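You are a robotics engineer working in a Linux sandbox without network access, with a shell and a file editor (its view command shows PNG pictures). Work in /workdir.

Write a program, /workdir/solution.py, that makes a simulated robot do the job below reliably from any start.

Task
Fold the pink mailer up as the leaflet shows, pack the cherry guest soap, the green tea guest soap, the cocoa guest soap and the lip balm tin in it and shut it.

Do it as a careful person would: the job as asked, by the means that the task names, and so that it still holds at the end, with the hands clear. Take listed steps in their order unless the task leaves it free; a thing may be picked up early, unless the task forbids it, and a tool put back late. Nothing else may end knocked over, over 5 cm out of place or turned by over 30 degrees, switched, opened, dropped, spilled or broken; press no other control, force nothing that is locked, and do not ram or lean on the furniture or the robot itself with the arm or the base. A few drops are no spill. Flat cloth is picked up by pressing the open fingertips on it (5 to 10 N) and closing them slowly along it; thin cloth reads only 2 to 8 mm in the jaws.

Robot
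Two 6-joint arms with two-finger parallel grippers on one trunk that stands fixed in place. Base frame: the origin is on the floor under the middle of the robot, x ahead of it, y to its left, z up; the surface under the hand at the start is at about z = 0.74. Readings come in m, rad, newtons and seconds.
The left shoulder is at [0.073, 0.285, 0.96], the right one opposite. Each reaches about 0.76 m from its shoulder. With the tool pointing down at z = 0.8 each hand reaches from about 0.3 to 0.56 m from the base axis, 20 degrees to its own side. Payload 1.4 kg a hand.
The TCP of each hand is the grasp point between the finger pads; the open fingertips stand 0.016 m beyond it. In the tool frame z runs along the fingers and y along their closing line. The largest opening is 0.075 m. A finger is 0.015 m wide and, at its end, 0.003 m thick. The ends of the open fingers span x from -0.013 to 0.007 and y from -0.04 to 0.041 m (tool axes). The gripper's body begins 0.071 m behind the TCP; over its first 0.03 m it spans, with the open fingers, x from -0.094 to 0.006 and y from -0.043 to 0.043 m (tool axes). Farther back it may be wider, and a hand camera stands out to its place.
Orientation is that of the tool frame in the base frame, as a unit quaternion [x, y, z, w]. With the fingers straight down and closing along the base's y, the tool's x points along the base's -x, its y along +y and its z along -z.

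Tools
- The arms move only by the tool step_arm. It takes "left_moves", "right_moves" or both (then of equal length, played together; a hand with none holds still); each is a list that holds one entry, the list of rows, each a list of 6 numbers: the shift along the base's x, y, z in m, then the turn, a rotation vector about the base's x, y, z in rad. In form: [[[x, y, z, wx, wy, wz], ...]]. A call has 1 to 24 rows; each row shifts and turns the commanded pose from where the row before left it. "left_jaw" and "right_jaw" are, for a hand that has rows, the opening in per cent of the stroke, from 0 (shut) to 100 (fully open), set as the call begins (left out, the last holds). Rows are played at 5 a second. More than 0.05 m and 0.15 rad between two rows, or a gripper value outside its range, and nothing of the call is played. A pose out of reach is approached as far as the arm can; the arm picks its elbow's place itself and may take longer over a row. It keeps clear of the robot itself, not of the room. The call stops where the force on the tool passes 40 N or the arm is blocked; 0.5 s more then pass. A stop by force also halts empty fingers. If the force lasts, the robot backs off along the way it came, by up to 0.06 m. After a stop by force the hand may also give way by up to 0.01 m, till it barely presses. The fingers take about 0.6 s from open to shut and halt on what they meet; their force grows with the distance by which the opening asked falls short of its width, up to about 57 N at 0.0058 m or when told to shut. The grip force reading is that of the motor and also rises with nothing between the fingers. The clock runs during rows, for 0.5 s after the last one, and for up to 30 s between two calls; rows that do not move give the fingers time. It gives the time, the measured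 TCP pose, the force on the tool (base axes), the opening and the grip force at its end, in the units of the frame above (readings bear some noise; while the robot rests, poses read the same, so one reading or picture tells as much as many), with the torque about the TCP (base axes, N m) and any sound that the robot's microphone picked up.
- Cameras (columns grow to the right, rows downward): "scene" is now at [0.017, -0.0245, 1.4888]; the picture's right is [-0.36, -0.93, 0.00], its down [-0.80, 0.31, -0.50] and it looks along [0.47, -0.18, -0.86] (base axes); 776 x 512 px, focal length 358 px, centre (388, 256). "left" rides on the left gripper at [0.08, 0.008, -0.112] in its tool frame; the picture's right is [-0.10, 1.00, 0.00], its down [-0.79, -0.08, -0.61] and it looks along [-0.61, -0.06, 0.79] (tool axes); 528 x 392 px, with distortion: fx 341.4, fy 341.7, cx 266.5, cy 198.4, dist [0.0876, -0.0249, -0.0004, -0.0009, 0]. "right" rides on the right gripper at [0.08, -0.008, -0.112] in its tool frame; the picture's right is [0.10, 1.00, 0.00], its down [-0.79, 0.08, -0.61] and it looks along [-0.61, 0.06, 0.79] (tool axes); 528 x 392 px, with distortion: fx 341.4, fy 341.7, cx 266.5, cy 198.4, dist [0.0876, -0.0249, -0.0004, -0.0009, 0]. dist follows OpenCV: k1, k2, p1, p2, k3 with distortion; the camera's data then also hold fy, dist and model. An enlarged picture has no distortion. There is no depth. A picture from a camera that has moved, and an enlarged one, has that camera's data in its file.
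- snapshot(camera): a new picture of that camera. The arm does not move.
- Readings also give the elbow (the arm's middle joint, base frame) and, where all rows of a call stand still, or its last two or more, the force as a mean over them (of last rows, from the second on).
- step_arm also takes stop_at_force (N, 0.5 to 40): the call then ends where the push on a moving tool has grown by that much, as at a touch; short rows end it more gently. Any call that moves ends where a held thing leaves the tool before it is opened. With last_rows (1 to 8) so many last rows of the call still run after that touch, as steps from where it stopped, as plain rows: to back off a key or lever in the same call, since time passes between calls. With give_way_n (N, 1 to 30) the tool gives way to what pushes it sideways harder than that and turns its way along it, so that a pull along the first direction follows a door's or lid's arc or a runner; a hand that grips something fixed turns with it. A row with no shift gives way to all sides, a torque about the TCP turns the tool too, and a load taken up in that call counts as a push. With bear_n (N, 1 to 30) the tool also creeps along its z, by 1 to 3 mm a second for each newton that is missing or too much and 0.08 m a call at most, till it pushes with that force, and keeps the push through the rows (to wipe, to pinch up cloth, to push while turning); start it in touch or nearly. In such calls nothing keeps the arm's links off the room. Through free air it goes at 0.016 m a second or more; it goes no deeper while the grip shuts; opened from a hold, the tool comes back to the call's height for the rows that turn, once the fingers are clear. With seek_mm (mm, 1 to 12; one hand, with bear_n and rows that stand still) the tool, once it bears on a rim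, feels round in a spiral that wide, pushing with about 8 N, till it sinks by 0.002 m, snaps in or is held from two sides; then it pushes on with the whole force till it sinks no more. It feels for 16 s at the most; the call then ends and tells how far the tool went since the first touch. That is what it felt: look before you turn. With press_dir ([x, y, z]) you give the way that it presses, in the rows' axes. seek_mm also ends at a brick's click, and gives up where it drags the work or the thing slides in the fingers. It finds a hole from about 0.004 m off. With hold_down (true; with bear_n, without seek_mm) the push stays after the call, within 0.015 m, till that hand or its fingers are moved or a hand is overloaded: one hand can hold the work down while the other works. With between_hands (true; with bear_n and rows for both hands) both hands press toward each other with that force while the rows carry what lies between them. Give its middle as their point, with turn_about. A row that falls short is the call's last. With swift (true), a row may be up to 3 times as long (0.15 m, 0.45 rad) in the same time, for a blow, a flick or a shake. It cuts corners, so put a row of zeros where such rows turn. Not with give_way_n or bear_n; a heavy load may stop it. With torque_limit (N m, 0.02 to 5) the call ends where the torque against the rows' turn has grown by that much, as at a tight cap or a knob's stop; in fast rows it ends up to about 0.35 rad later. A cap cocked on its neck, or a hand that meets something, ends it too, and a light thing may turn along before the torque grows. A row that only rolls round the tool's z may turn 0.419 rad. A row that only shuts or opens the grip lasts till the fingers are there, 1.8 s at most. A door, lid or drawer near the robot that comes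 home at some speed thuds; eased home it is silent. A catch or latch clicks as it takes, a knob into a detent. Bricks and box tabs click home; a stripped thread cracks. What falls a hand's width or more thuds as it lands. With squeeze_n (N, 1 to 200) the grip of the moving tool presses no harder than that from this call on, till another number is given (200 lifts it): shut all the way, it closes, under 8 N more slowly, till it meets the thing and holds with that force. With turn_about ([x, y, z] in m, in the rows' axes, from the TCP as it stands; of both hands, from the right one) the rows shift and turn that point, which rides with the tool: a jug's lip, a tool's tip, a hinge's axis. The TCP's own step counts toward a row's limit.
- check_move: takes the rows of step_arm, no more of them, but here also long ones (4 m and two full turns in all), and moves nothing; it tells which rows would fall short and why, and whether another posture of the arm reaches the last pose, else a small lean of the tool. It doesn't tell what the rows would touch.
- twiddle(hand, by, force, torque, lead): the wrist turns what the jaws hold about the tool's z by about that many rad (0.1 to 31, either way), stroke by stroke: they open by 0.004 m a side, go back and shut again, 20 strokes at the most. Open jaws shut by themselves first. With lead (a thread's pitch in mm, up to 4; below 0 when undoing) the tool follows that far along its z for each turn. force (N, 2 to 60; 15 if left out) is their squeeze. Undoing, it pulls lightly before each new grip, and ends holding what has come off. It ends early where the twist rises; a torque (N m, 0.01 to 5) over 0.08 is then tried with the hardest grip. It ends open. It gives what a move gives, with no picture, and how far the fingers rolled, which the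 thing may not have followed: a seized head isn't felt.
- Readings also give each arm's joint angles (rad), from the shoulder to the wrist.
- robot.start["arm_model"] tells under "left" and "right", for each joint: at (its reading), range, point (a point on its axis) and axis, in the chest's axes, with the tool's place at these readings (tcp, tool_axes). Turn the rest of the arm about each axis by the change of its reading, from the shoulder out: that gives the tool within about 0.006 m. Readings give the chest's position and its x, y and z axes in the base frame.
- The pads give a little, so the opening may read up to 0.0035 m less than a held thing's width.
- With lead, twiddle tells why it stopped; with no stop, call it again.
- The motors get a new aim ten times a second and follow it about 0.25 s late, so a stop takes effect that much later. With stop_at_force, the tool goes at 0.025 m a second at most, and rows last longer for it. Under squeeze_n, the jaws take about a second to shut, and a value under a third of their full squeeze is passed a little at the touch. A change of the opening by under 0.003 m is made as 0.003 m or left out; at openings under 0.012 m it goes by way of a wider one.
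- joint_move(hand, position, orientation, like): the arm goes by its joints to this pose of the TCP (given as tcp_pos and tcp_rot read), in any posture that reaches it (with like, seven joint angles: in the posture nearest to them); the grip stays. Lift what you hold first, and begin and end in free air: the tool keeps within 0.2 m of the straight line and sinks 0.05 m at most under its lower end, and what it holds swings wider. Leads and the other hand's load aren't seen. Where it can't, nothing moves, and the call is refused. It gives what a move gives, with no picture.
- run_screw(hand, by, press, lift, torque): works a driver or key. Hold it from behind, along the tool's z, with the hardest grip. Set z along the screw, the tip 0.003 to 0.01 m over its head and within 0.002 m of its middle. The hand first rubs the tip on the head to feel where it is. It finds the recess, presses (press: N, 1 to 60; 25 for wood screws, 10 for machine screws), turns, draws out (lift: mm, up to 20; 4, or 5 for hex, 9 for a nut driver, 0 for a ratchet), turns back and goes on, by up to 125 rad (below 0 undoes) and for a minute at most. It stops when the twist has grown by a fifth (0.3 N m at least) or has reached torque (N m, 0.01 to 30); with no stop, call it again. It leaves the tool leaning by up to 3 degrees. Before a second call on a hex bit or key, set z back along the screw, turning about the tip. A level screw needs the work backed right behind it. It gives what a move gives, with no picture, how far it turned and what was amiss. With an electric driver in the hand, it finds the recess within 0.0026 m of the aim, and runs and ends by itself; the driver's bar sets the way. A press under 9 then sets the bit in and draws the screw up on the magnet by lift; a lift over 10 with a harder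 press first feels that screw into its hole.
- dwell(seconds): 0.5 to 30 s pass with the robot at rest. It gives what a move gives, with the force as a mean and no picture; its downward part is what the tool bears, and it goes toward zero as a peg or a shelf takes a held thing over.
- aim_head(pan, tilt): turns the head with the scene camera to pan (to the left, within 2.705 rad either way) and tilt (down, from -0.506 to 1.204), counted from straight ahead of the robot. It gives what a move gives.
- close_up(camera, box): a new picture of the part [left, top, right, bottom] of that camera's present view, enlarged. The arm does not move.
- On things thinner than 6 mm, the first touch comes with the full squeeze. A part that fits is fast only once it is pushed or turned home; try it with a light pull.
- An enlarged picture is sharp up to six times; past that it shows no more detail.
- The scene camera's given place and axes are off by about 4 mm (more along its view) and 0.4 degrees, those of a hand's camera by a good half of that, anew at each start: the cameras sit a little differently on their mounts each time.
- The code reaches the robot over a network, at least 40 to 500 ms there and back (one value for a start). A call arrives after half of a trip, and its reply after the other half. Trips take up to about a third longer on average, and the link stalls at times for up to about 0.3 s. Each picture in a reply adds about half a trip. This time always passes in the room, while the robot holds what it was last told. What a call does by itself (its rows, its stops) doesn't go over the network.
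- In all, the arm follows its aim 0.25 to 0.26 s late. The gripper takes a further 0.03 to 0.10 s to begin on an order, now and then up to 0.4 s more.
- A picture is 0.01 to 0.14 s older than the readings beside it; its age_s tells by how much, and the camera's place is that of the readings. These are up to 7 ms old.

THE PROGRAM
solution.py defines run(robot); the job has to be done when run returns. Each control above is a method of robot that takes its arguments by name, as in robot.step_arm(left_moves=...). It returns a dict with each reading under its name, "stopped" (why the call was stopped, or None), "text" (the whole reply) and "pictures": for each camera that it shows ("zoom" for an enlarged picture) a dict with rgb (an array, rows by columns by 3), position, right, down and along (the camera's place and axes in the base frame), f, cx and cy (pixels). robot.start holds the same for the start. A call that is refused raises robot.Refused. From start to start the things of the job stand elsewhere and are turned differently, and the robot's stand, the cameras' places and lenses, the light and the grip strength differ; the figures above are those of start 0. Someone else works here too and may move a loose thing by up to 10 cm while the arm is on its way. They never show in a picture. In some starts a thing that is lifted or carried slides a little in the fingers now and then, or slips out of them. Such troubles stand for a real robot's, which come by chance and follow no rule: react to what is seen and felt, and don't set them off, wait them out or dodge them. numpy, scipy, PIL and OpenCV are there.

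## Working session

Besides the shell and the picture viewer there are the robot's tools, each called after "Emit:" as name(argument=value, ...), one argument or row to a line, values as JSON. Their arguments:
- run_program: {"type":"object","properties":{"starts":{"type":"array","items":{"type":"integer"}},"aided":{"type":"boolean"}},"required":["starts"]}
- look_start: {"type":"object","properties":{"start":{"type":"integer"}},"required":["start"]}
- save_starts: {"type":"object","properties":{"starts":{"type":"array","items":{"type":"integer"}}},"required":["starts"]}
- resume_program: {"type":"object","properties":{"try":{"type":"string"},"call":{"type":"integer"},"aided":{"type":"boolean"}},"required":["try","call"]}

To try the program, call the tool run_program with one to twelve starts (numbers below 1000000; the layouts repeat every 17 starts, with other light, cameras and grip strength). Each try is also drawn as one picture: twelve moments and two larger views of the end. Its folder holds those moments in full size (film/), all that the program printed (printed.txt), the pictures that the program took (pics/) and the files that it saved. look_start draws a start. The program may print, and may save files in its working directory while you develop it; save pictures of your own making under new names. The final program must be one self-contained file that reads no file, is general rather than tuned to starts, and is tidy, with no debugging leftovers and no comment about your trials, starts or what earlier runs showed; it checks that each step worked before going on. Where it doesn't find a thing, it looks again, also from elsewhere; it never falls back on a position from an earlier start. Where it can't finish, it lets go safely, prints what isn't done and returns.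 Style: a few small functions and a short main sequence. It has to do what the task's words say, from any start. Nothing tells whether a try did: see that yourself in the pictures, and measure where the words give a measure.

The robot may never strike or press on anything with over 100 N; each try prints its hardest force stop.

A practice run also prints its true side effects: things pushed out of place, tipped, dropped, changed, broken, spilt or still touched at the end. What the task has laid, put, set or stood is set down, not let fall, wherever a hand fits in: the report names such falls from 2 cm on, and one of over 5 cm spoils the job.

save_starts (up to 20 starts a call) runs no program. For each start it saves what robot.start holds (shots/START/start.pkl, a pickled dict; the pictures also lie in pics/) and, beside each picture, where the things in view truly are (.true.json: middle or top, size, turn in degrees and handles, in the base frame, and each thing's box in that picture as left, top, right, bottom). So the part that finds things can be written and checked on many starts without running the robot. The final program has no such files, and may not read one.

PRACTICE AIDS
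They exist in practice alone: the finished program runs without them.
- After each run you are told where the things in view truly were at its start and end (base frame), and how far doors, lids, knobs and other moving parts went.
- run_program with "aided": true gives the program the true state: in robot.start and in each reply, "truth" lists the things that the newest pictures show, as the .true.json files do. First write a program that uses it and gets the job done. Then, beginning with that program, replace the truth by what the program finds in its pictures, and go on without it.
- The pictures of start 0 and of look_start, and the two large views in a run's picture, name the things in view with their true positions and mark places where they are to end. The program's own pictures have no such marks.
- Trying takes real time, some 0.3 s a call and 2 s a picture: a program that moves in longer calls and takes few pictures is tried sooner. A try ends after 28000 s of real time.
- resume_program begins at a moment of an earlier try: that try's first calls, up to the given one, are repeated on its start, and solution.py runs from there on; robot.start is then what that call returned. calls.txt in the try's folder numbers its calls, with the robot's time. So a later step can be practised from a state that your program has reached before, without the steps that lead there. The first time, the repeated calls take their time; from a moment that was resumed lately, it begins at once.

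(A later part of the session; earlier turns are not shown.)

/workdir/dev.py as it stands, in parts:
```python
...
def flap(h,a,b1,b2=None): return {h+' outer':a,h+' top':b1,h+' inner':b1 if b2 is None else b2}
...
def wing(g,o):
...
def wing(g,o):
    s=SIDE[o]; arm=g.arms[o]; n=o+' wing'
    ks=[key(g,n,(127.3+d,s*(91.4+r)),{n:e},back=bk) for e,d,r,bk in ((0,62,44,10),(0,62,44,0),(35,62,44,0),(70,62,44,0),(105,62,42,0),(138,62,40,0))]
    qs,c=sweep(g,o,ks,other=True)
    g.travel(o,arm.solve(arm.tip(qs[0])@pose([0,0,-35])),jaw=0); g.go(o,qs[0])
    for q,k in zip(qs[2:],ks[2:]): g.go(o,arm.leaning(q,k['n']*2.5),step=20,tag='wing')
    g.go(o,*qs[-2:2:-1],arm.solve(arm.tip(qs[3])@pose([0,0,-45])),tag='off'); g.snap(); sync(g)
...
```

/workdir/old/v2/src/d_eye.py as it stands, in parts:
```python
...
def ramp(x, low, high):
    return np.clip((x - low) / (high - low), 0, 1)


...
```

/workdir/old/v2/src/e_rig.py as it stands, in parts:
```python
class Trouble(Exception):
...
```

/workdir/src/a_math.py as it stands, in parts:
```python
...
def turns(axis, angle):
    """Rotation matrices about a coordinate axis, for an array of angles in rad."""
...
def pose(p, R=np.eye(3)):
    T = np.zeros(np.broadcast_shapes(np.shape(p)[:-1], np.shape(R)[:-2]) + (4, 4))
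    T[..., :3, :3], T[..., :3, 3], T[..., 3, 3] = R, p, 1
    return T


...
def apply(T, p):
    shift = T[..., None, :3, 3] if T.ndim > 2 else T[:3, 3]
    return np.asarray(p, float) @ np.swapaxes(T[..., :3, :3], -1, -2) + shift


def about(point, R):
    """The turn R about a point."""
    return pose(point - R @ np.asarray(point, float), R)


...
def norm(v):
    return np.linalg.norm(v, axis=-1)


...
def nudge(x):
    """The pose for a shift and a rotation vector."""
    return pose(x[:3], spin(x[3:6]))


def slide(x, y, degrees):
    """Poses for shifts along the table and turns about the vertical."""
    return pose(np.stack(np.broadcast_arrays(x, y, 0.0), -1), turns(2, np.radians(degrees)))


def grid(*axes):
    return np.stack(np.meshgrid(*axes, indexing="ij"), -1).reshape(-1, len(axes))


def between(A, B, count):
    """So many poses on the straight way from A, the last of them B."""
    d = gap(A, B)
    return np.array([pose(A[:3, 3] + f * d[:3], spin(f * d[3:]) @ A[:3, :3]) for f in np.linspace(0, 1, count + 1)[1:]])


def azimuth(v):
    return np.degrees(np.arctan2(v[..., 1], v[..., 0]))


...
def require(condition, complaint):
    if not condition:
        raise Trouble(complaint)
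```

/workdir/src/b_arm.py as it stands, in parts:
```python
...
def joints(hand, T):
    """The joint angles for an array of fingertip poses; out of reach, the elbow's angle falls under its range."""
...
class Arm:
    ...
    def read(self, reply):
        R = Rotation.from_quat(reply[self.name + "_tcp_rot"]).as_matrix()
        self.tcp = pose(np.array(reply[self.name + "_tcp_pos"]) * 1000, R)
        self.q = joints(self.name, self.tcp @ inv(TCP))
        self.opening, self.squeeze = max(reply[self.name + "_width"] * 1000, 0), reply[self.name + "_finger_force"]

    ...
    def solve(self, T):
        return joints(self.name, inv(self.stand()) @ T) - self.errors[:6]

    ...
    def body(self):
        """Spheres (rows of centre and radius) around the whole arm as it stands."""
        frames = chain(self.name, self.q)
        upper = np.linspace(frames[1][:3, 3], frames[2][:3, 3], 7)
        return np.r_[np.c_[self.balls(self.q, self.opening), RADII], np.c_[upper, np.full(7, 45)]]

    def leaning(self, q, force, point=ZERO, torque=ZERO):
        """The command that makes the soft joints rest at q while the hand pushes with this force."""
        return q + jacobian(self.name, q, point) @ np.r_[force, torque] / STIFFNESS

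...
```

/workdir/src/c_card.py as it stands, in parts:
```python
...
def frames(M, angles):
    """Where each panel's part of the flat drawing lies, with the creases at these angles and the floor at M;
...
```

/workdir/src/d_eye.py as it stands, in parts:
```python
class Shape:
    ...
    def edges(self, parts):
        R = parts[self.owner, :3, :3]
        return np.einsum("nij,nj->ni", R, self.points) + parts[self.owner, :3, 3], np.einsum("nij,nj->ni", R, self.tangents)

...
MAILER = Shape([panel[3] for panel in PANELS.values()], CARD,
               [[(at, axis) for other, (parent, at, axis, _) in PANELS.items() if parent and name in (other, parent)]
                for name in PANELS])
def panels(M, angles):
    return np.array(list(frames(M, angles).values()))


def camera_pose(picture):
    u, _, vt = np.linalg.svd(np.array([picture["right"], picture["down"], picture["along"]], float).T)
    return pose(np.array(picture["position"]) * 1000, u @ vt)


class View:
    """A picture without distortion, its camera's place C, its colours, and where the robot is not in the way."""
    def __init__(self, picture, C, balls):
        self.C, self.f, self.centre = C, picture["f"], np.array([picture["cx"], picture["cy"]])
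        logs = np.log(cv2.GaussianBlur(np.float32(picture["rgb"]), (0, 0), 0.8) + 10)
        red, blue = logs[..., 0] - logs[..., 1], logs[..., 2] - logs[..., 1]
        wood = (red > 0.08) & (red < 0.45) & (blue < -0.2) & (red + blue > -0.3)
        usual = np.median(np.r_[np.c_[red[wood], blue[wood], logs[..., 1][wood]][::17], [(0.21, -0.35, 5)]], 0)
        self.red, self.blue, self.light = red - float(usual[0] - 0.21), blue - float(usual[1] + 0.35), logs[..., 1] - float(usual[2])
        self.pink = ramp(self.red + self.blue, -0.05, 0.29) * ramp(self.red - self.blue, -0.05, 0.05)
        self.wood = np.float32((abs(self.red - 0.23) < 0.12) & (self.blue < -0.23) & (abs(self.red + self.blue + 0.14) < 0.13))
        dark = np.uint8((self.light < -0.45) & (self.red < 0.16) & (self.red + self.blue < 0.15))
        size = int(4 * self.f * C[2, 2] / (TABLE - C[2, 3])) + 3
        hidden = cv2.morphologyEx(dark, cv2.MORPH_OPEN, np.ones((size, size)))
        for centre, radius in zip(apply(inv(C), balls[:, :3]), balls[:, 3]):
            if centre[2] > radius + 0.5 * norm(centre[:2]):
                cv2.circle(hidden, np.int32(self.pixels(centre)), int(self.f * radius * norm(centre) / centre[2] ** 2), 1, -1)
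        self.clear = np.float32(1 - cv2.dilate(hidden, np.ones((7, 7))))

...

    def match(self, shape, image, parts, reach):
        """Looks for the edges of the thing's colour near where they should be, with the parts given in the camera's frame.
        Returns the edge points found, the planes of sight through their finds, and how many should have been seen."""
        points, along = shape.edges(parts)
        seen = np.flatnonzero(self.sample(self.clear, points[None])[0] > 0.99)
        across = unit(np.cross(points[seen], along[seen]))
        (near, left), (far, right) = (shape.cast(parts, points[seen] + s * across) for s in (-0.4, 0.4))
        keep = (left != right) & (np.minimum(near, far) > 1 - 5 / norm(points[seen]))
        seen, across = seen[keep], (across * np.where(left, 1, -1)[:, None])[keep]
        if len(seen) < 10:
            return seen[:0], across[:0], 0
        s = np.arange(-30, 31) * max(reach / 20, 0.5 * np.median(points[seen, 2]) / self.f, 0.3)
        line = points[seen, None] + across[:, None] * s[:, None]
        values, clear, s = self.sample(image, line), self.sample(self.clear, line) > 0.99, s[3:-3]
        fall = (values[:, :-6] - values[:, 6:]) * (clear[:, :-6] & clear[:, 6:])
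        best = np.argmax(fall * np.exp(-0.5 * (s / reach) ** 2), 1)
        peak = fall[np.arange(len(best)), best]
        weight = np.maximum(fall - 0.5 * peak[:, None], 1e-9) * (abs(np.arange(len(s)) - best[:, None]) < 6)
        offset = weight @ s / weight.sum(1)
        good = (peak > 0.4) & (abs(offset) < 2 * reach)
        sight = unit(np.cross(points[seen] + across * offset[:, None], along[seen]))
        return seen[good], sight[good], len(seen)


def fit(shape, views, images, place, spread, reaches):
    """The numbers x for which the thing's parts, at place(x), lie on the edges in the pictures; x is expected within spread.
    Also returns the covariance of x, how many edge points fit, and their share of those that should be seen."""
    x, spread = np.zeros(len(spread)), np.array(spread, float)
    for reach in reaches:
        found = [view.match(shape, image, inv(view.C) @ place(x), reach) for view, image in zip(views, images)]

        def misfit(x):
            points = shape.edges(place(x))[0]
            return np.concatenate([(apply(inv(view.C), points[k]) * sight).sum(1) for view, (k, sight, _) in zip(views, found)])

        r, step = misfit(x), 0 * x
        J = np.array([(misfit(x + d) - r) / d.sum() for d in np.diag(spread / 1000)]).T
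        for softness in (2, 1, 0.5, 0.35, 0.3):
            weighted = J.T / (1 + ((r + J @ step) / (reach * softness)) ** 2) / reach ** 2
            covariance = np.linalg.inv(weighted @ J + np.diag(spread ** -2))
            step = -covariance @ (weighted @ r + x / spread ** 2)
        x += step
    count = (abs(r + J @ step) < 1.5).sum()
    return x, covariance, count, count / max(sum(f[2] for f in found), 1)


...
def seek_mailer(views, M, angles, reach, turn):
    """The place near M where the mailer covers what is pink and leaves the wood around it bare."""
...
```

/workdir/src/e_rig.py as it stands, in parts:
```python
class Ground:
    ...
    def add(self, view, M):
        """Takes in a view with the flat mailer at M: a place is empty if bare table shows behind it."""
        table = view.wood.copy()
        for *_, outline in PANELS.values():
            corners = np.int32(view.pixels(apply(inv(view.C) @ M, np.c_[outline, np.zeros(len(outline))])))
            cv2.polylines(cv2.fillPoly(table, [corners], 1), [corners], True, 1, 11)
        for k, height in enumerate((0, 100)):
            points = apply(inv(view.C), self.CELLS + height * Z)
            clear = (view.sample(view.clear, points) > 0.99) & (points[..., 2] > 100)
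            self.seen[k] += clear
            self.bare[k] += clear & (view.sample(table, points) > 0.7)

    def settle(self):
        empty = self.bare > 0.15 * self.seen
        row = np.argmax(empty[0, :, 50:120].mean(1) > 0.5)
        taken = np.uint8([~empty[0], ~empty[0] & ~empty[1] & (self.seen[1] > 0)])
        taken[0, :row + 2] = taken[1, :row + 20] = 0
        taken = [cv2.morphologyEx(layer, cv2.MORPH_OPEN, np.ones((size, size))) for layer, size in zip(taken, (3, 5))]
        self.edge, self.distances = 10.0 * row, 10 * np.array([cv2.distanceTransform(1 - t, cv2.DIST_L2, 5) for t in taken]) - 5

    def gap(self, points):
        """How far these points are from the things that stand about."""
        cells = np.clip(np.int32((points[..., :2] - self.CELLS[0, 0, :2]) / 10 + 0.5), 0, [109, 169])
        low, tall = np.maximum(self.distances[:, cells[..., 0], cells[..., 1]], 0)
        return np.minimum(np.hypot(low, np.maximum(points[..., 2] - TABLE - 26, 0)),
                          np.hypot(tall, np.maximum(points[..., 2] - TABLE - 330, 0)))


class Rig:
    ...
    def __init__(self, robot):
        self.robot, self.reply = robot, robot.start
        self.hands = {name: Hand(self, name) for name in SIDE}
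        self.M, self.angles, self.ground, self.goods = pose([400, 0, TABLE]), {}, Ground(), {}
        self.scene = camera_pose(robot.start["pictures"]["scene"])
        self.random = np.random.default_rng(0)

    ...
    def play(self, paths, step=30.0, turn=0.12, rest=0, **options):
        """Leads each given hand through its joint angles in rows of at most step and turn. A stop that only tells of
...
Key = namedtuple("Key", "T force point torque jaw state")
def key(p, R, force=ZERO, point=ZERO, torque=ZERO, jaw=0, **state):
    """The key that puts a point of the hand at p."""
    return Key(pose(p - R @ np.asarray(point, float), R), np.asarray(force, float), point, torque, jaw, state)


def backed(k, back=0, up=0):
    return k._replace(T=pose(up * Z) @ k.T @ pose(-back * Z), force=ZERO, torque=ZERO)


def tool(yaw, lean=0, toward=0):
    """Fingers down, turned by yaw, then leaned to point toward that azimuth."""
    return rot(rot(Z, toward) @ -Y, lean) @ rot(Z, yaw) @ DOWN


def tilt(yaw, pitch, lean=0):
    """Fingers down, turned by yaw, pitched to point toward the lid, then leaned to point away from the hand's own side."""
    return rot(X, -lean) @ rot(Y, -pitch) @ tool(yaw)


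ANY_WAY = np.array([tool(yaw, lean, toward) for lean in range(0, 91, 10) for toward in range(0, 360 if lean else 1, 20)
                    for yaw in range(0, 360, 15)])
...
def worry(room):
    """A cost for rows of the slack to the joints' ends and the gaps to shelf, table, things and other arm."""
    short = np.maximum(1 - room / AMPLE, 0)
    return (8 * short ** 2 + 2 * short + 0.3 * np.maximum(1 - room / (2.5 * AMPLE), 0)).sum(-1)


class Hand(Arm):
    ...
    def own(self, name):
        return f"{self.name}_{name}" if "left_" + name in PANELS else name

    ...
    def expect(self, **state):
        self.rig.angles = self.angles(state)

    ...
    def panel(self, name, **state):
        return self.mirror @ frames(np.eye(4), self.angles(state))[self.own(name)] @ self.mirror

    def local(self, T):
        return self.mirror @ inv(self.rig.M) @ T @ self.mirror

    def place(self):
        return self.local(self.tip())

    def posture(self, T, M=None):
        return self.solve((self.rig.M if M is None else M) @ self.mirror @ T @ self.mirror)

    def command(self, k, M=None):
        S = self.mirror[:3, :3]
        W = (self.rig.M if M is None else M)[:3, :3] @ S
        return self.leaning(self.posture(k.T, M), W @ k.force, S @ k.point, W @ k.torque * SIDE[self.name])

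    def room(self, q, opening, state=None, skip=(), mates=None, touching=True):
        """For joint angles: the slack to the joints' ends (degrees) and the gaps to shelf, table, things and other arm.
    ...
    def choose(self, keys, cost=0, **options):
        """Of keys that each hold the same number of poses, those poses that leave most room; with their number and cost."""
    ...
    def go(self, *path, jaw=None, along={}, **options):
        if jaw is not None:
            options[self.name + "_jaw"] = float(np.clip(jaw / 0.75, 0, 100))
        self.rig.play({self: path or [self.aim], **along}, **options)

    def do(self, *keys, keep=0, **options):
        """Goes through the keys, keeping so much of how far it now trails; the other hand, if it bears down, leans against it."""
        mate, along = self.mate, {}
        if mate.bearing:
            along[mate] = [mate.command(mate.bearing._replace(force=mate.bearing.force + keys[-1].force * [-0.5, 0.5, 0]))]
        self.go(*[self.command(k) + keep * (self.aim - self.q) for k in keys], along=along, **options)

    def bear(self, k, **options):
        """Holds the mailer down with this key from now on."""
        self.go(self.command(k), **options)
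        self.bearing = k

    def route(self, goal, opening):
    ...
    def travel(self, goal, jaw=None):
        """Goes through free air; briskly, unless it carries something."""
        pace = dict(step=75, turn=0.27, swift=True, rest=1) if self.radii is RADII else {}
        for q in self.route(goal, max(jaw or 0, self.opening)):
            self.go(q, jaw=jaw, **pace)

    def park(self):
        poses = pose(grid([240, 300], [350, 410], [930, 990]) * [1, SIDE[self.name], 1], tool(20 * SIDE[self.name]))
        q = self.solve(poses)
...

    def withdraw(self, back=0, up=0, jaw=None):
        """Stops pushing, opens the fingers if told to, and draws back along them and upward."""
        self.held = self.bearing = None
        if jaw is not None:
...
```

```bash
cd /workdir && python3 - <<'E'
p='/workdir/src/e_rig.py'; s=open(p).read()
a=s.index("        table = view.wood.copy()"); b=s.index("        for k, height in enumerate")
s=s[:a]+"        table = np.maximum(view.wood, cv2.dilate(view.cover(M, {}), np.ones((11, 11))))\n"+s[b:]
s=s.replace('''        mate, along = self.mate, {}
        if mate.bearing:
            along[mate] = [mate.command(mate.bearing._replace(force=mate.bearing.force + keys[-1].force * [-0.5, 0.5, 0]))]
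''','''        mate, along = self.mate, {}
        if mate.bearing is not None:
            along[mate] = [mate.leaning(mate.bearing, (self.rig.M @ self.mirror)[:3, :2] @ keys[-1].force[:2] * -0.45)]
''').replace("        self.bearing = k\n","        self.bearing = self.aim\n")
open(p,'w').write(s)
p='/workdir/src/d_eye.py'; s=open(p).read()
s=s.replace('''        self.C, self.f, self.centre = C, picture["f"], np.array([picture["cx"], picture["cy"]])
''','''        self.picture, self.C, self.balls = picture, C, balls
        self.f, self.centre = picture["f"], np.array([picture["cx"], picture["cy"]])
''').replace('''    def match(self''','''    def cover(self, M, angles):
        """The part of the picture that the mailer covers."""
        mask = np.zeros(self.pink.shape, np.uint8)
        for name, T in frames(inv(self.C) @ M, angles).items():
            corners = apply(T, [(*corner, CARD / 2) for corner in PANELS[name][3]])
            if corners[:, 2].min() > 20:
                cv2.fillPoly(mask, [np.int32(self.pixels(corners))], 1)
        return mask

    def match(self''')
s=s.replace("count = (abs(r + J @ step) < 1.5).sum()","count = (abs(r + J @ step) < 0.75 * reaches[-1]).sum()")
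open(p,'w').write(s)
E
cat > src/f_sight.py <<'E'


# Spread of an arm's errors: six joint offsets, the camera's mount, the shift and the tilt of the arm's foot.
ERRORS = np.array([0.02, 0.01, 0.015, 0.045, 0.045, 0.045, 2.5, 2.5, 2.5, 0.004, 0.004, 0.004, 9, 9, 6, 0.008, 0.008])


def look(rig, hand=None, around=None):
    """A new view: all that a hand's camera sees, or the scene camera's picture, or its part around these points."""
    camera = hand.name if hand else "scene"
    first = rig.robot.start["pictures"][camera]
    size = np.array(first["rgb"].shape[1::-1])
    low, high = np.zeros(2), size
    if around is not None:
        points = apply(inv(rig.scene), around)
        pixels, rim = points[:, :2] / points[:, 2:] * first["f"] + [first["cx"], first["cy"]], 70 * first["f"] / points[:, 2].mean()
        low, high = np.clip(pixels.min(0) - rim, 0, size - 80), np.clip(pixels.max(0) + rim, 80, size)
    picture = rig.robot.close_up(camera=camera, box=[int(k) for k in (*low, *high)])["pictures"]["zoom"]
    if hand:
        hand.q = joints(camera, camera_pose(picture) @ inv(hand.mount))
    return View(picture, hand.camera() if hand else rig.scene, np.concatenate([h.body() for h in rig.hands.values()]))


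def overview(rig):
    return look(rig, around=MAILER.edges(panels(rig.M, rig.angles))[0])


def viewpoints(hand, targets, distance):
    """Joint angles with plenty of room from which the hand's camera sees one of the targets above its fingers."""
    sight = ANY_WAY @ hand.mount[:3, :3] @ [0, -0.2, 0.98]
    ways, sight = ANY_WAY[sight[:, 2] < -0.6], sight[sight[:, 2] < -0.6]
    q = hand.solve(pose(np.array(targets)[:, None] - distance * sight - ways @ hand.mount[:3, 3], ways)).reshape(-1, 6)
    q = q[((q > LOW + 0.25) & (q < HIGH - 0.25)).all(1)]
    return q[(hand.room(q, 75, {}, touching=False) > [0, 45, 90, 45, 50]).all(1) & (hand.balls(q, 75)[..., 0].max(1) < 560)]


def unlike(q, start, count):
    """So many of these joint angles, as unlike each other as can be, in a short order from start."""
    chosen = [start]
    for _ in range(min(count, len(q))):
        chosen.append(q[norm((q[:, None] - chosen) * [1, 1, 1, 1, 1.3, 0.7]).min(1).argmax()])
    order = [chosen.pop(0)]
    while chosen:
        order.append(chosen.pop(abs(np.array(chosen) - order[-1]).max(1).argmin()))
    return order[1:]


def view_from(hand, target, distance=360, avoid=()):
    """Takes the hand's camera to a near place from which the other arm does not hide the target, and looks."""
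    q = viewpoints(hand, [target], distance)
    require(len(q), f"the {hand.name} hand finds no place to look from")
    line, others = hand.camera(q)[:, None, :3, 3] - target, hand.mate.body()
    along = np.clip(((others[:, :3] - target) * line).sum(-1) / distance ** 2, 0.25, 1)
    hidden = ramp((norm(target + along[..., None] * line - others[:, :3]) - others[:, 3]).min(1), 90, 0)
    cost = 3 * hidden + 0.4 * abs(q - hand.q).max(1) - line[:, 0, 2] / distance + sum(3 * ramp(norm(q - a), 1.5, 0) for a in avoid)
    hand.travel(q[cost.argmin()])
    return look(hand.rig, hand)


def place_camera(view, M, spread, sure):
    """Where a camera truly is as seen from the flat mailer at M, with the covariance; nothing if the view is poor."""
    near = M if sure else seek_mailer([view], M, {}, 50, 10)[0]
    x, covariance, count, share = fit(MAILER, [view], [view.pink], lambda x: panels(view.C @ inv(view.C @ nudge(x)) @ near, {}),
                                      np.repeat(spread, 3), (24, 16, 10, 6, 3, 2, 2)[2 * sure:])
    return (inv(near) @ view.C @ nudge(x), covariance) if count > 70 and share > 0.55 else ()


def fit_errors(rig, sights):
    """Sets the arms' errors and the mailer's place so that they explain where the hands' cameras were found."""
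    hands = list(rig.hands.values())

    def misfit(x):
        M, errors, out = rig.M @ slide(*x[34:]), dict(zip(hands, x[:34].reshape(2, 17) * ERRORS)), [x[:34], x[34:] / 50]
        for hand, q, found, covariance in sights:
            weight = np.linalg.cholesky(np.linalg.inv(covariance + np.diag([0.7] * 3 + [0.0012] * 3) ** 2)).T
            out.append(weight @ gap(np.eye(4), inv(M @ found) @ hand.camera(q, errors[hand])))
        return np.concatenate(out)

    x = np.r_[hands[0].errors / ERRORS, hands[1].errors / ERRORS, ZERO]
    result = least_squares(misfit, x, loss="soft_l1", f_scale=3, max_nfev=12, ftol=1e-3)
    rig.M = rig.M @ slide(*result.x[34:])
    hands[0].errors, hands[1].errors = result.x[:34].reshape(2, 17) * ERRORS
    return np.sqrt(np.mean(result.fun[37:] ** 2))


def calibrate(rig, hand, sights):
    """Shows the flat mailer to a hand's camera from many sides, and then the table beside it. Returns the pictures."""
    side, shots = SIDE[hand.name] * Y, []
    for targets, count in ((apply(rig.M, [ZERO, 80 * X, 70 * side]), 8), ([rig.M[:3, 3] + 60 * X + 300 * side], 2)):
        for q in unlike(viewpoints(hand, targets, 360), hand.q, count):
            hand.travel(q)
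            view = look(rig, hand)
            shots.append((hand, hand.q, view.picture, view.balls))
            if found := place_camera(view, rig.M, (20, 0.07), False):
                sights.append((hand, hand.q, *found))
                fit_errors(rig, sights)
    hand.park()
    return shots


def survey(rig):
    """Finds the flat mailer, measures the errors of the arms and of the scene camera on it, and maps the table."""
    hands, sights = list(rig.hands.values()), []
    views = [look(rig, hand) for hand in hands]
    for hand in hands:
        hand.errors = np.zeros(17)
        hand.park()
    rig.M = seek_mailer(views + [look(rig)], rig.M, {}, 250, 60)[0]
    before = overview(rig)
    shots = calibrate(rig, hands[0], sights) + calibrate(rig, hands[1], sights)
    after = overview(rig)
    require((abs(before.pink - cv2.resize(after.pink, before.pink.shape[::-1])) > 0.7).mean() < 1, "the mailer was moved")
    for _ in range(2):
        sights = [(hand, q, *found) for hand, q, picture, balls in shots
                  if (found := place_camera(View(picture, hand.camera(q), balls), rig.M, (20, 0.07), True))]
        require(all(sum(s[0] is hand for s in sights) > 4 for hand in hands), "the mailer is not seen well")
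        misfit = fit_errors(rig, sights)
    require(misfit < 2.5, "the views of the mailer do not agree")
    found = [place_camera(view, rig.M, (12, 0.012), False) for view in (before, after)]
    require(all(found) and norm(gap(inv(found[0][0]), inv(found[1][0]))[:3]) < 5, "the mailer does not lie where it lay")
    rig.scene = rig.M @ found[1][0]
    for hand, q, picture, balls in shots:
        rig.ground.add(View(picture, hand.camera(q), balls), rig.M)
    rig.ground.add(look(rig), rig.M)
    rig.ground.settle()


def track(rig, views, loose={}):
    """Brings the mailer's place and angles up to date; loose names creases that may be far off, and by how much."""
    names, tries = list(PANELS)[1:], []
    weights = [(2 * v.pink - 1) * v.clear * (norm(v.C[:3, 3] - rig.M[:3, 3]) / v.f) ** 2 for v in views]
    for wide in (False, True):
        M, angles = seek_mailer(views, rig.M, rig.angles, 125, 30)[0] if wide else rig.M, dict(rig.angles)
        for name, doubt in loose.items():
            angles[name] = max(angles.get(name, 0) + np.linspace(-2, 2, 21) * doubt, key=lambda a: sum(
                (v.cover(M, {**angles, name: a}) * w).sum() for v, w in zip(views, weights)) - 80 * ((a - angles.get(name, 0)) / doubt) ** 2)
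        first = np.array([angles.get(name, 0.0) for name in names])
        spread = [6 if name in loose else 2.5 if abs(a) > 5 else 0.7 for name, a in zip(names, first)]
        x, _, count, share = fit(MAILER, views, [v.pink for v in views],
                                 lambda x: panels(M @ slide(*x[:3]), dict(zip(names, first + x[3:]))),
                                 [8, 8, 3, *spread], (14, 9, 6, 4, 3, 3))
        tries.append((count, share, M @ slide(*x[:3]), dict(zip(names, first + x[3:]))))
        if share > 0.6:
            break
    count, share, M, angles = max(tries, key=lambda t: t[0])
    if count > 50 and share > 0.35:
        rig.M, rig.angles = M, angles
    return count > 50 and share > 0.35


def inspect(hand, **loose):
    """Has a good look at the mailer with this free hand and the scene camera; again from elsewhere if need be."""
    rig, tried = hand.rig, []
    for _ in range(3):
        view = view_from(hand, apply(rig.M, [10, 30 * SIDE[hand.name], 40]), avoid=tried)
        if track(rig, [view, overview(rig)], {hand.own(name): doubt for name, doubt in loose.items()}):
            return
        tried.append(hand.q)
    raise Trouble("the mailer is not found")


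def arrive(hand, k):
    """Takes the hand to a key in free air, and makes sure there that the mailer still stands where it stood."""
    rig = hand.rig
    for _ in range(3):
        hand.travel(hand.posture(k.T), k.jaw)
        before = rig.M
        if not track(rig, [look(rig, hand), overview(rig)]):
            inspect(hand)
        elif norm(gap(before, rig.M) * [1, 1, 1, 150, 150, 150]) < 10:
            return
    raise Trouble("the mailer does not stay in its place")
E
python3 - <<'E'
p='/workdir/src/f_sight.py'; s=open(p).read()
s=s.replace('''    require((abs(before.pink - cv2.resize(after.pink, before.pink.shape[::-1])) > 0.7).mean() < 1, "the mailer was moved")
''','')
open(p,'w').write(s)
E
cat > src/g_moves.py <<'E'


# Corners of the two shut fingers, and the ways in which a hand may press down with them.
FINGERS = np.array([(x, side * y, z) for z, back, y in ((0, -6, 3), (-10, -14, 4), (-20, -23, 5.5), (-30, -31, 7), (-42, -41, 11))
                    for x in (back, 6) for side in (1, -1)])
PRESSING = ANY_WAY[ANY_WAY[:, 2, 2] < -0.63][::2]


def under(hand, names, spot, push, off=0, **state):
    """Every way to lay the shut fingers against the outer face of a panel (and those level with it), with a cost for each."""
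    T = hand.panel(names[0], **state)
    ways = T[:3, :3].T @ ANY_WAY
    points = [*spot, 0] + FINGERS @ ways.transpose(0, 2, 1)
    sides = [PRISMS.get("left_" + name, PRISMS.get(name))[:8] for name in names]
    within = np.min([(points[..., :2] @ planes[:, :2].T + planes[:, 3]).max(-1) for planes in sides], 0) < 2
    depth = np.where(within, points[..., 2], 0).max(1) + off
    k = key(apply(T, [*spot, 0] - np.outer(depth, Z)), ANY_WAY, push * T[:3, 2], **state)
    return k, np.where(ways[:, 2, 2] > -0.72, depth / 40, 99)


def sweep(hand, stages, **options):
    """One key of each stage, so that the hand has room all along and turns little."""
    ways, total, last = None, None, None
    for k, cost in stages:
        q = hand.posture(k.T)
        some = np.flatnonzero((np.minimum(q - LOW, HIGH - q).min(1) > 0.08) & (cost < 99))
        require(len(some), f"the {hand.name} hand does not reach there")
        q = q[some]
        cost = cost[some] + worry(hand.room(q, k.jaw, k.state, **options))
        if ways is None:
            ways, total = some[:, None], cost
        else:
            steps = 1.5 * ((q * q).sum(1)[:, None] + (last * last).sum(1) - 2 * q @ last.T) + total
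            ways, total = np.c_[ways[steps.argmin(1)], some], cost + steps.min(1)
        last = q
    return [k._replace(T=k.T[i]) for (k, _), i in zip(stages, ways[total.argmin()])]


def push_round(hand, name, stages, seconds):
    """Folds a small flap by pushing from behind, holds it so that the crease sets, and goes back the same way."""
    keys = sweep(hand, stages)
    arrive(hand, backed(keys[0], 35))
    hand.do(keys[0], *keys[2:], step=20, rest=5 * seconds)
    require(norm(hand.push()) < 9, f"the {hand.own(name)} does not fold")
    hand.do(*map(backed, keys[-2:2:-1]), backed(keys[3], 30, 35))
    hand.expect(**{name: 0.56 * keys[-1].state[name]})


def touch_down(hand, k):
    """Sets the fingertips down gently, from just above the key."""
    hand.do(backed(k, up=9), keep=0.5)
    hand.do(k._replace(force=-4 * Z), step=4, turn=0.02)


def pinch(spot, heading, flip):
    """Poses in the flat drawing that hold the card by its faces, the fingers pointing along heading."""
    along = turns(2, np.radians(heading)) @ X
    across = np.multiply.outer(flip, Z)
    return pose(np.insert(np.float64(spot), 2, CARD / 2, -1), np.stack([np.cross(across, along), across, along], -1))


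def carry(hand, force=ZERO, torque=ZERO, point=ZERO, **state):
    """The key in which the hand has its panel when the creases stand so."""
    return Key(hand.panel(hand.held, **state) @ hand.grip, np.asarray(force, float), point, np.asarray(torque, float), 3, state)


def note_grip(hand, name, **state):
    """Checks that the fingers are shut on the card, and notes where they have it."""
    require(0.8 < hand.opening < 4.5, f"the {hand.name} hand does not hold the {name} panel")
    T = inv(hand.panel(name, **state)) @ hand.place()
    hand.held, hand.grip = name, pinch(T[:2, 3], azimuth(T[:3, 2]), np.sign(T[2, 1]))


def take(hand, name, grips, states=({},), cost=0):
    """Takes a standing panel by its faces, with that one of the grips that leaves most room in all the states."""
    keys = [Key(hand.panel(name, **state) @ grips, ZERO, ZERO, ZERO, 3, state) for state in states]
    keys = hand.choose([backed(keys[0], 48)._replace(jaw=45), *keys], cost, skip=[name, PANELS[name][0]])[0]
    arrive(hand, keys[0])
    hand.do(keys[1], step=20)
    hand.go(jaw=0, rest=2, squeeze_n=200)
    note_grip(hand, name, **states[0])


def best_place(rig, jobs, states=({},), toll=0.006):
    """Where on the table the mailer leaves the hands most room for these (hand, key) jobs and can be slid to; and the cost."""
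    x, y, yaw = rig.M[0, 3], rig.M[1, 3], azimuth(rig.M[:3, 0])
    moves = grid(np.arange(-120, 200, 15), np.arange(-120, 121, 15), np.arange(-42, 43, 6))
    moves = moves[(abs(x + moves[:, 0] - 410) < 100) & (abs(yaw + moves[:, 2]) < 46) | ~moves.any(1)]
    cost = toll * norm(moves * [1, 1, 2.5]) + 0.3 * moves.any(1)
    rims = [MAILER.edges(panels(np.eye(4), {**rig.angles, **state}))[0][::7] for state in states]
    now = rig.ground.gap(apply(rig.M, rims[0])).min()
    for part, rim in [(0.33, rims[0]), (0.67, rims[0])] + [(1, rim) for rim in rims]:
        places = pose(TABLE * Z) @ slide(*([x, y, yaw] + part * moves).T)
        cost += 0.4 * np.maximum(min(22, now + 12 * (part == 1)) - rig.ground.gap(apply(places, rim)).min(1), 0)
    cost += 0.4 * np.maximum(rig.ground.edge + 15 - apply(places, [(-64, 100, 0), (-64, -100, 0)])[..., 0].min(1), 0)
    places, cost = places[cost.argsort()[:1500]], np.sort(cost)[:1500]
    for hand in dict(jobs):
        keys = [k for h, k in jobs if h is hand]
        rooms = [hand.room(hand.posture(k.T, places), k.jaw, mates=()) for k in keys]
        cost += worry(np.min(rooms, 0))
        tips = apply(places @ hand.mirror, [k.T[:3, 3] for k in keys])
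        cost += 0.4 * np.where(tips[..., 2] < TABLE + 5, np.maximum(rig.ground.edge + 20 - tips[..., 0], 0), 0).max(1)
    return places[cost.argmin()], cost.min()


def drag(rig, goal):
    """Slides the flat mailer, with a fingertip of each hand in the notch between its back ear and its wing."""
    hands, notch, keys = list(rig.hands.values()), (137, 129, 0), {}
    for hand in hands:
        k = key(notch, PRESSING, -4 * Z)
        there = k._replace(T=hand.local(goal) @ k.T)
        keys[hand] = hand.choose([k, there], 6 * abs(PRESSING[:, 1, 2] + 0.35), mates=())[0][0]
    for hand in hands:
        arrive(hand, backed(keys[hand], up=30))
    for hand in hands:
        touch_down(hand, keys[hand])
    places = between(rig.M, goal, 12)
    rig.play({hand: [hand.command(keys[hand], M) for M in places] for hand in hands}, rest=1)
    rig.M = goal
    for hand in hands:
        hand.withdraw(up=50)


def shift(hand, goal):
    """Slides the mailer by the wall that the hand holds."""
    if not np.allclose(goal, hand.rig.M):
        hand.go(*[hand.command(carry(hand, -2 * Z), M) for M in between(hand.rig.M, goal, 6)], step=18)
        hand.rig.M = goal
E
cat > src/h_walls.py <<'E'


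# A finger gets under the flat front wall so: it butts against the edge with one corner of its tip, then rolls over onto
# the other corner and leans, which wedges the edge up. The floor then swings up while the other hand pins the back wall.
EDGE, LEAD, TRAIL, BUTT = np.array([(-127, 50, 0), (-6, -37.5, 0), (6, -37.5, 0), (6.3, 0, -2)])


def prying(yaw, roll, lean):
    return rot(Y, -lean) @ rot(X, -roll) @ tool(yaw - 90)


def butt_keys():
    return [key(EDGE + [u, 0, z], prying(8, 0, 9), force, LEAD, jaw=75)
            for u, z, force in ((-12, 25, ZERO), (-12, 8, ZERO), (-9, -1, -3 * Z), (0, -1, BUTT))]


def wedge_keys(corner):
    return [key(corner, prying(*way), part * BUTT, TRAIL, jaw=75) for *way, part in ((8, 20, 9, 1), (-3, 28, 34, 1), (0, 28, 40, 0.8))]


def swing_keys():
    return [key(apply(frames(np.eye(4), dict(swing=b, front=f))["front"], EDGE + [0, 4, 1]), prying(0, 25, lean),
                rot(Y, b) @ [push, 0, 1.3], [0, -jaw / 2, -depth], jaw=jaw, swing=b, back=b, front=f)
            for b, f, depth, lean, jaw, push in ((8, 3, 8, 40, 75, 3), (16, 5, 12, 40, 75, 3), (30, 8, 25, 40, 75, 2),
                                                 (44, 8, 38, 38, 25, 1), (44, 8, 38, 38, 3, 0))]


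def entry_keys():
    return [butt_keys()[3], wedge_keys(EDGE + 12 * Y)[2], *swing_keys()[1:4]]


def front_jobs(hand):
    folded = Key(hand.panel("front", front=90) @ pinch((-96, 41), -23, 1), ZERO, ZERO, ZERO, 3, {})
    return [(hand, k) for k in entry_keys() + [folded]] + \
           [(hand.mate, key(p, tilt(0, *way))) for p, way in (((95, -30, 3), (15, 30)), ((175, 125, 45), (20, 55)))]


def lay_out(rig):
    """Slides the flat mailer to where a hand gets under its front wall best; returns that hand."""
    for tries in range(3):
        cost, goal, hand = min(((*best_place(rig, front_jobs(hand))[::-1], hand) for hand in rig.hands.values()), key=lambda c: c[0])
        if np.allclose(goal, rig.M) or tries and norm(gap(rig.M, goal) * [1, 1, 1, 150, 150, 150]) < 25:
            break
        drag(rig, goal)
        hand.park()
        inspect(hand.mate)
    return hand


def pin_back_wall(hand):
    mate, spots = hand.mate, np.array([(95, v, 2) for v in (-50, -30, -10)])
    k = key(np.repeat(spots, len(PRESSING), 0), np.tile(PRESSING, (3, 1, 1)), -17 * Z)
    k = hand.choose([k, k._replace(state=dict(swing=48, back=48, front=8))], np.repeat([0, 0.5, 1], len(PRESSING)),
                    mates=[(mate.posture(e.T), e.jaw) for e in entry_keys()])[0][0]
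    arrive(hand, backed(k, up=30))
    touch_down(hand, k)
    hand.bear(k._replace(T=hand.place()), step=8, turn=0.06)


def take_front_wall(hand):
    hover, low, down, butt = butt_keys()
    hand.park()
    pin_back_wall(hand.mate)
    arrive(hand, hover)
    hand.do(low, keep=0.5)
    hand.do(down, step=5, turn=0.03)
    hand.do(butt, step=8, turn=0.06)
    hand.do(*wedge_keys(apply(hand.place(), TRAIL)), turn=0.11)
    *swing, narrow, shut = swing_keys()
    hand.do(*swing, step=20)
    hand.do(narrow, jaw=25, step=20)
    hand.do(shut, jaw=0, rest=2, squeeze_n=200)
    hand.expect(swing=47, back=47, front=6)
    hand.mate.withdraw(up=50)
    note_grip(hand, "front")


def raise_walls(hand):
    """While the front crease is still stiff, the hand lifts the mailer so that the other gets behind the lid and overfolds
    the back wall; then it lays the floor down again and folds the front wall up."""
    mate, lifted = hand.mate, dict(lift=100, swing=46, back=22, front=0)
    stages = [(128, 0, 10, lifted)] + [(v, 1, 0, dict(lift=0, swing=50, back=back, front=5, lid=4))
                                       for v, back in ((122, 74), (112, 98), (100, 122), (90, 143))]
    keys = sweep(mate, [under(mate, ["lid", "wing"], (185, v), push, off, **state) for v, push, off, state in stages], mates=())
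    mate.travel(mate.posture(backed(keys[0], 60, 60).T))
    hand.do(carry(hand, **lifted), step=20)
    mate.do(backed(keys[0], 45), keys[0])
    hand.bear(carry(hand, -2 * Z, lift=0, swing=50, front=5), step=20)
    mate.do(*keys[1:], step=20, rest=40)
    hand.bearing = None
    hand.do(*[carry(hand, -Z, 200 * Y, swing=b, front=f) for b, f in ((44, 10), (25, 35), (8, 60))],
            *[carry(hand, -4 * Z, 250 * Y, swing=0, front=f) for f in (80, 91)])
    hand.expect(swing=0, back=84, front=90)
    mate.do(backed(keys[-1], 50))
    hand.do(carry(hand, -2 * Z))
    inspect(mate, back=10)
    note_grip(hand, "front")
E
cat > src/i_sides.py <<'E'


FRONT_GRIPS = grid([-100], [30, 45], [-45, -35, -25, -15], [1, -1])
FRONT_GRIPS = pinch(FRONT_GRIPS[:, :2], *FRONT_GRIPS[:, 2:].T)
PALM = np.array([6.0, 0, -87])


def flap_keys():
    """The shut fingers slide in under the side flap, stand its outer wall up, and climb to its inner wall."""
    return [key((u, v, z), tilt(0, pitch, lean), [0, -push, 0]) for u, v, z, pitch, lean, push in (
        (-15, 200, 22, 8, 52, 0), (-15, 172, 29, 10, 52, 1), (-12, 146, 37, 14, 50, 1.5), (-5, 125, 46, 22, 42, 2),
        (5, 106, 50, 30, 28, 3), (12, 110, 100, 42, 12, 1))]


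def straddle(u, v, z, jaw, pitch=50, lean=0, force=ZERO):
    """Fingers on either side of the side wall, the inner fingertip at u, v, z."""
    return key((u, v, z), tilt(0, pitch, lean), force, [0, -jaw / 2, 0], jaw=jaw)


def roll_keys():
    return [straddle(u, v, z, 75, 48, 0, [0, -inward, -down]) for u, v, z, inward, down in (
        (20, 92, 103, 3, 1), (20, 73, 90, 2, 3), (20, 62, 80, 1, 4), (20, 54, 65, 0, 3), (40, 54, 52, 0, 2))]


def close_keys():
    return [straddle(42, v, z, jaw) for v, z, jaw in ((60, 38, 66), (64, 31, 56), (70, 26, 44), (77, 23, 33), (94, 22, 12))]


def side_jobs(hand):
    keys = [backed(flap_keys()[0], 45), *flap_keys()[::2], roll_keys()[0], roll_keys()[3], close_keys()[-1]]
    return [(hand, k) for k in keys] + [(hand.mate, carry(hand.mate, **state)) for state in ({}, dict(roll=-12))]


def hold_box(hand, jobs):
    """Has the hand take the front wall if it does not hold it, slide the box to the best place for the jobs, and press it down."""
    if hand.held != "front":
        hand.mate.park()
        take(hand, "front", FRONT_GRIPS)
    shift(hand, best_place(hand.rig, jobs(hand.mate))[0])
    hand.bear(carry(hand, -11 * Z, front=90))
    hand.expect(front=90)


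def fold_ear(hand, name, end):
    first, back = hand.angle(name), hand.angle("back")
    give = end > 0 and hand.mate.angle("top") < 60
    stages = [under(hand, [name], (end * (64 + height), 99.8 + out), push, off, **{name: angle, "back": wall if give else back})
              for angle, height, out, push, off, wall in ((first, 26, 44, 0, 10, back), (first, 26, 44, 0, 0, back), (45, 24, 44, 2, 0, 92),
                                                          (85, 27, 42, 2, 0, 88), (122, 30, 40, 1.5, 0, 82), (154, 32, 38, 1.5, 0, 78))]
    push_round(hand, name, stages, 3)


def raise_flap(hand):
    """The other hand tips the box so that the fingers get under the side flap."""
    mate, (first, *keys) = hand.mate, flap_keys()
    arrive(hand, backed(first, 45, 30))
    mate.bear(carry(mate, -3 * Z, -100 * X, roll=-12))
    hand.do(backed(first, 45), first)
    mate.bear(carry(mate, -12 * Z), step=15)
    for k in keys:
        hand.do(k, step=15)
    hand.do(straddle(12, 111, 102, 75, 45, 5), jaw=75)


def roll_over(hand):
    for k in roll_keys():
        hand.do(k, step=10)
    require(hand.place()[2, 3] < 63, f"the {hand.name} inner wall does not roll over")
    *keys, last = close_keys()
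    for k in keys:
        hand.do(k, keep=1, jaw=k.jaw, step=8)
    hand.do(last, keep=0.5, jaw=last.jaw, step=6, rest=3, squeeze_n=200)


def lock(hand):
    """With the double wall squeezed just shut, the palm presses on its top until the tabs click into their slots."""
    for squeeze in (10, 9, 12, 8):
        hand.go(hand.q, jaw=0, rest=6, squeeze_n=squeeze)
        if hand.opening < 10.5 and hand.squeeze < 26:
            break
        hand.go(jaw=15, rest=2, squeeze_n=200)
    T, heard = hand.place(), ""
    q = hand.posture(about(T[:3, 3], rot(Y, -2)) @ T)
    for down, up in ((15, 3), (25, 6), (35, 10)):
        hand.go(hand.leaning(q, -down * Z, PALM) + hand.leaning(q, up * Z) - q, step=4, turn=0.03, rest=1)
        heard += hand.rig.reply.get("heard") or ""
    hand.withdraw(jaw=30, up=70)
    require("click" in heard, f"the tabs of the {hand.name} wall do not click in")
    hand.expect(outer=90, top=88, inner=92, front_ear=90, back_ear=90, front=89, back=89)


def fold_side(hand):
    hold_box(hand.mate, side_jobs)
    inspect(hand)
    fold_ear(hand, "front_ear", -1)
    fold_ear(hand, "back_ear", 1)
    raise_flap(hand)
    roll_over(hand)
    lock(hand)
    hand.mate.withdraw(jaw=30, back=55)
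E
```

```text
(no output)
```

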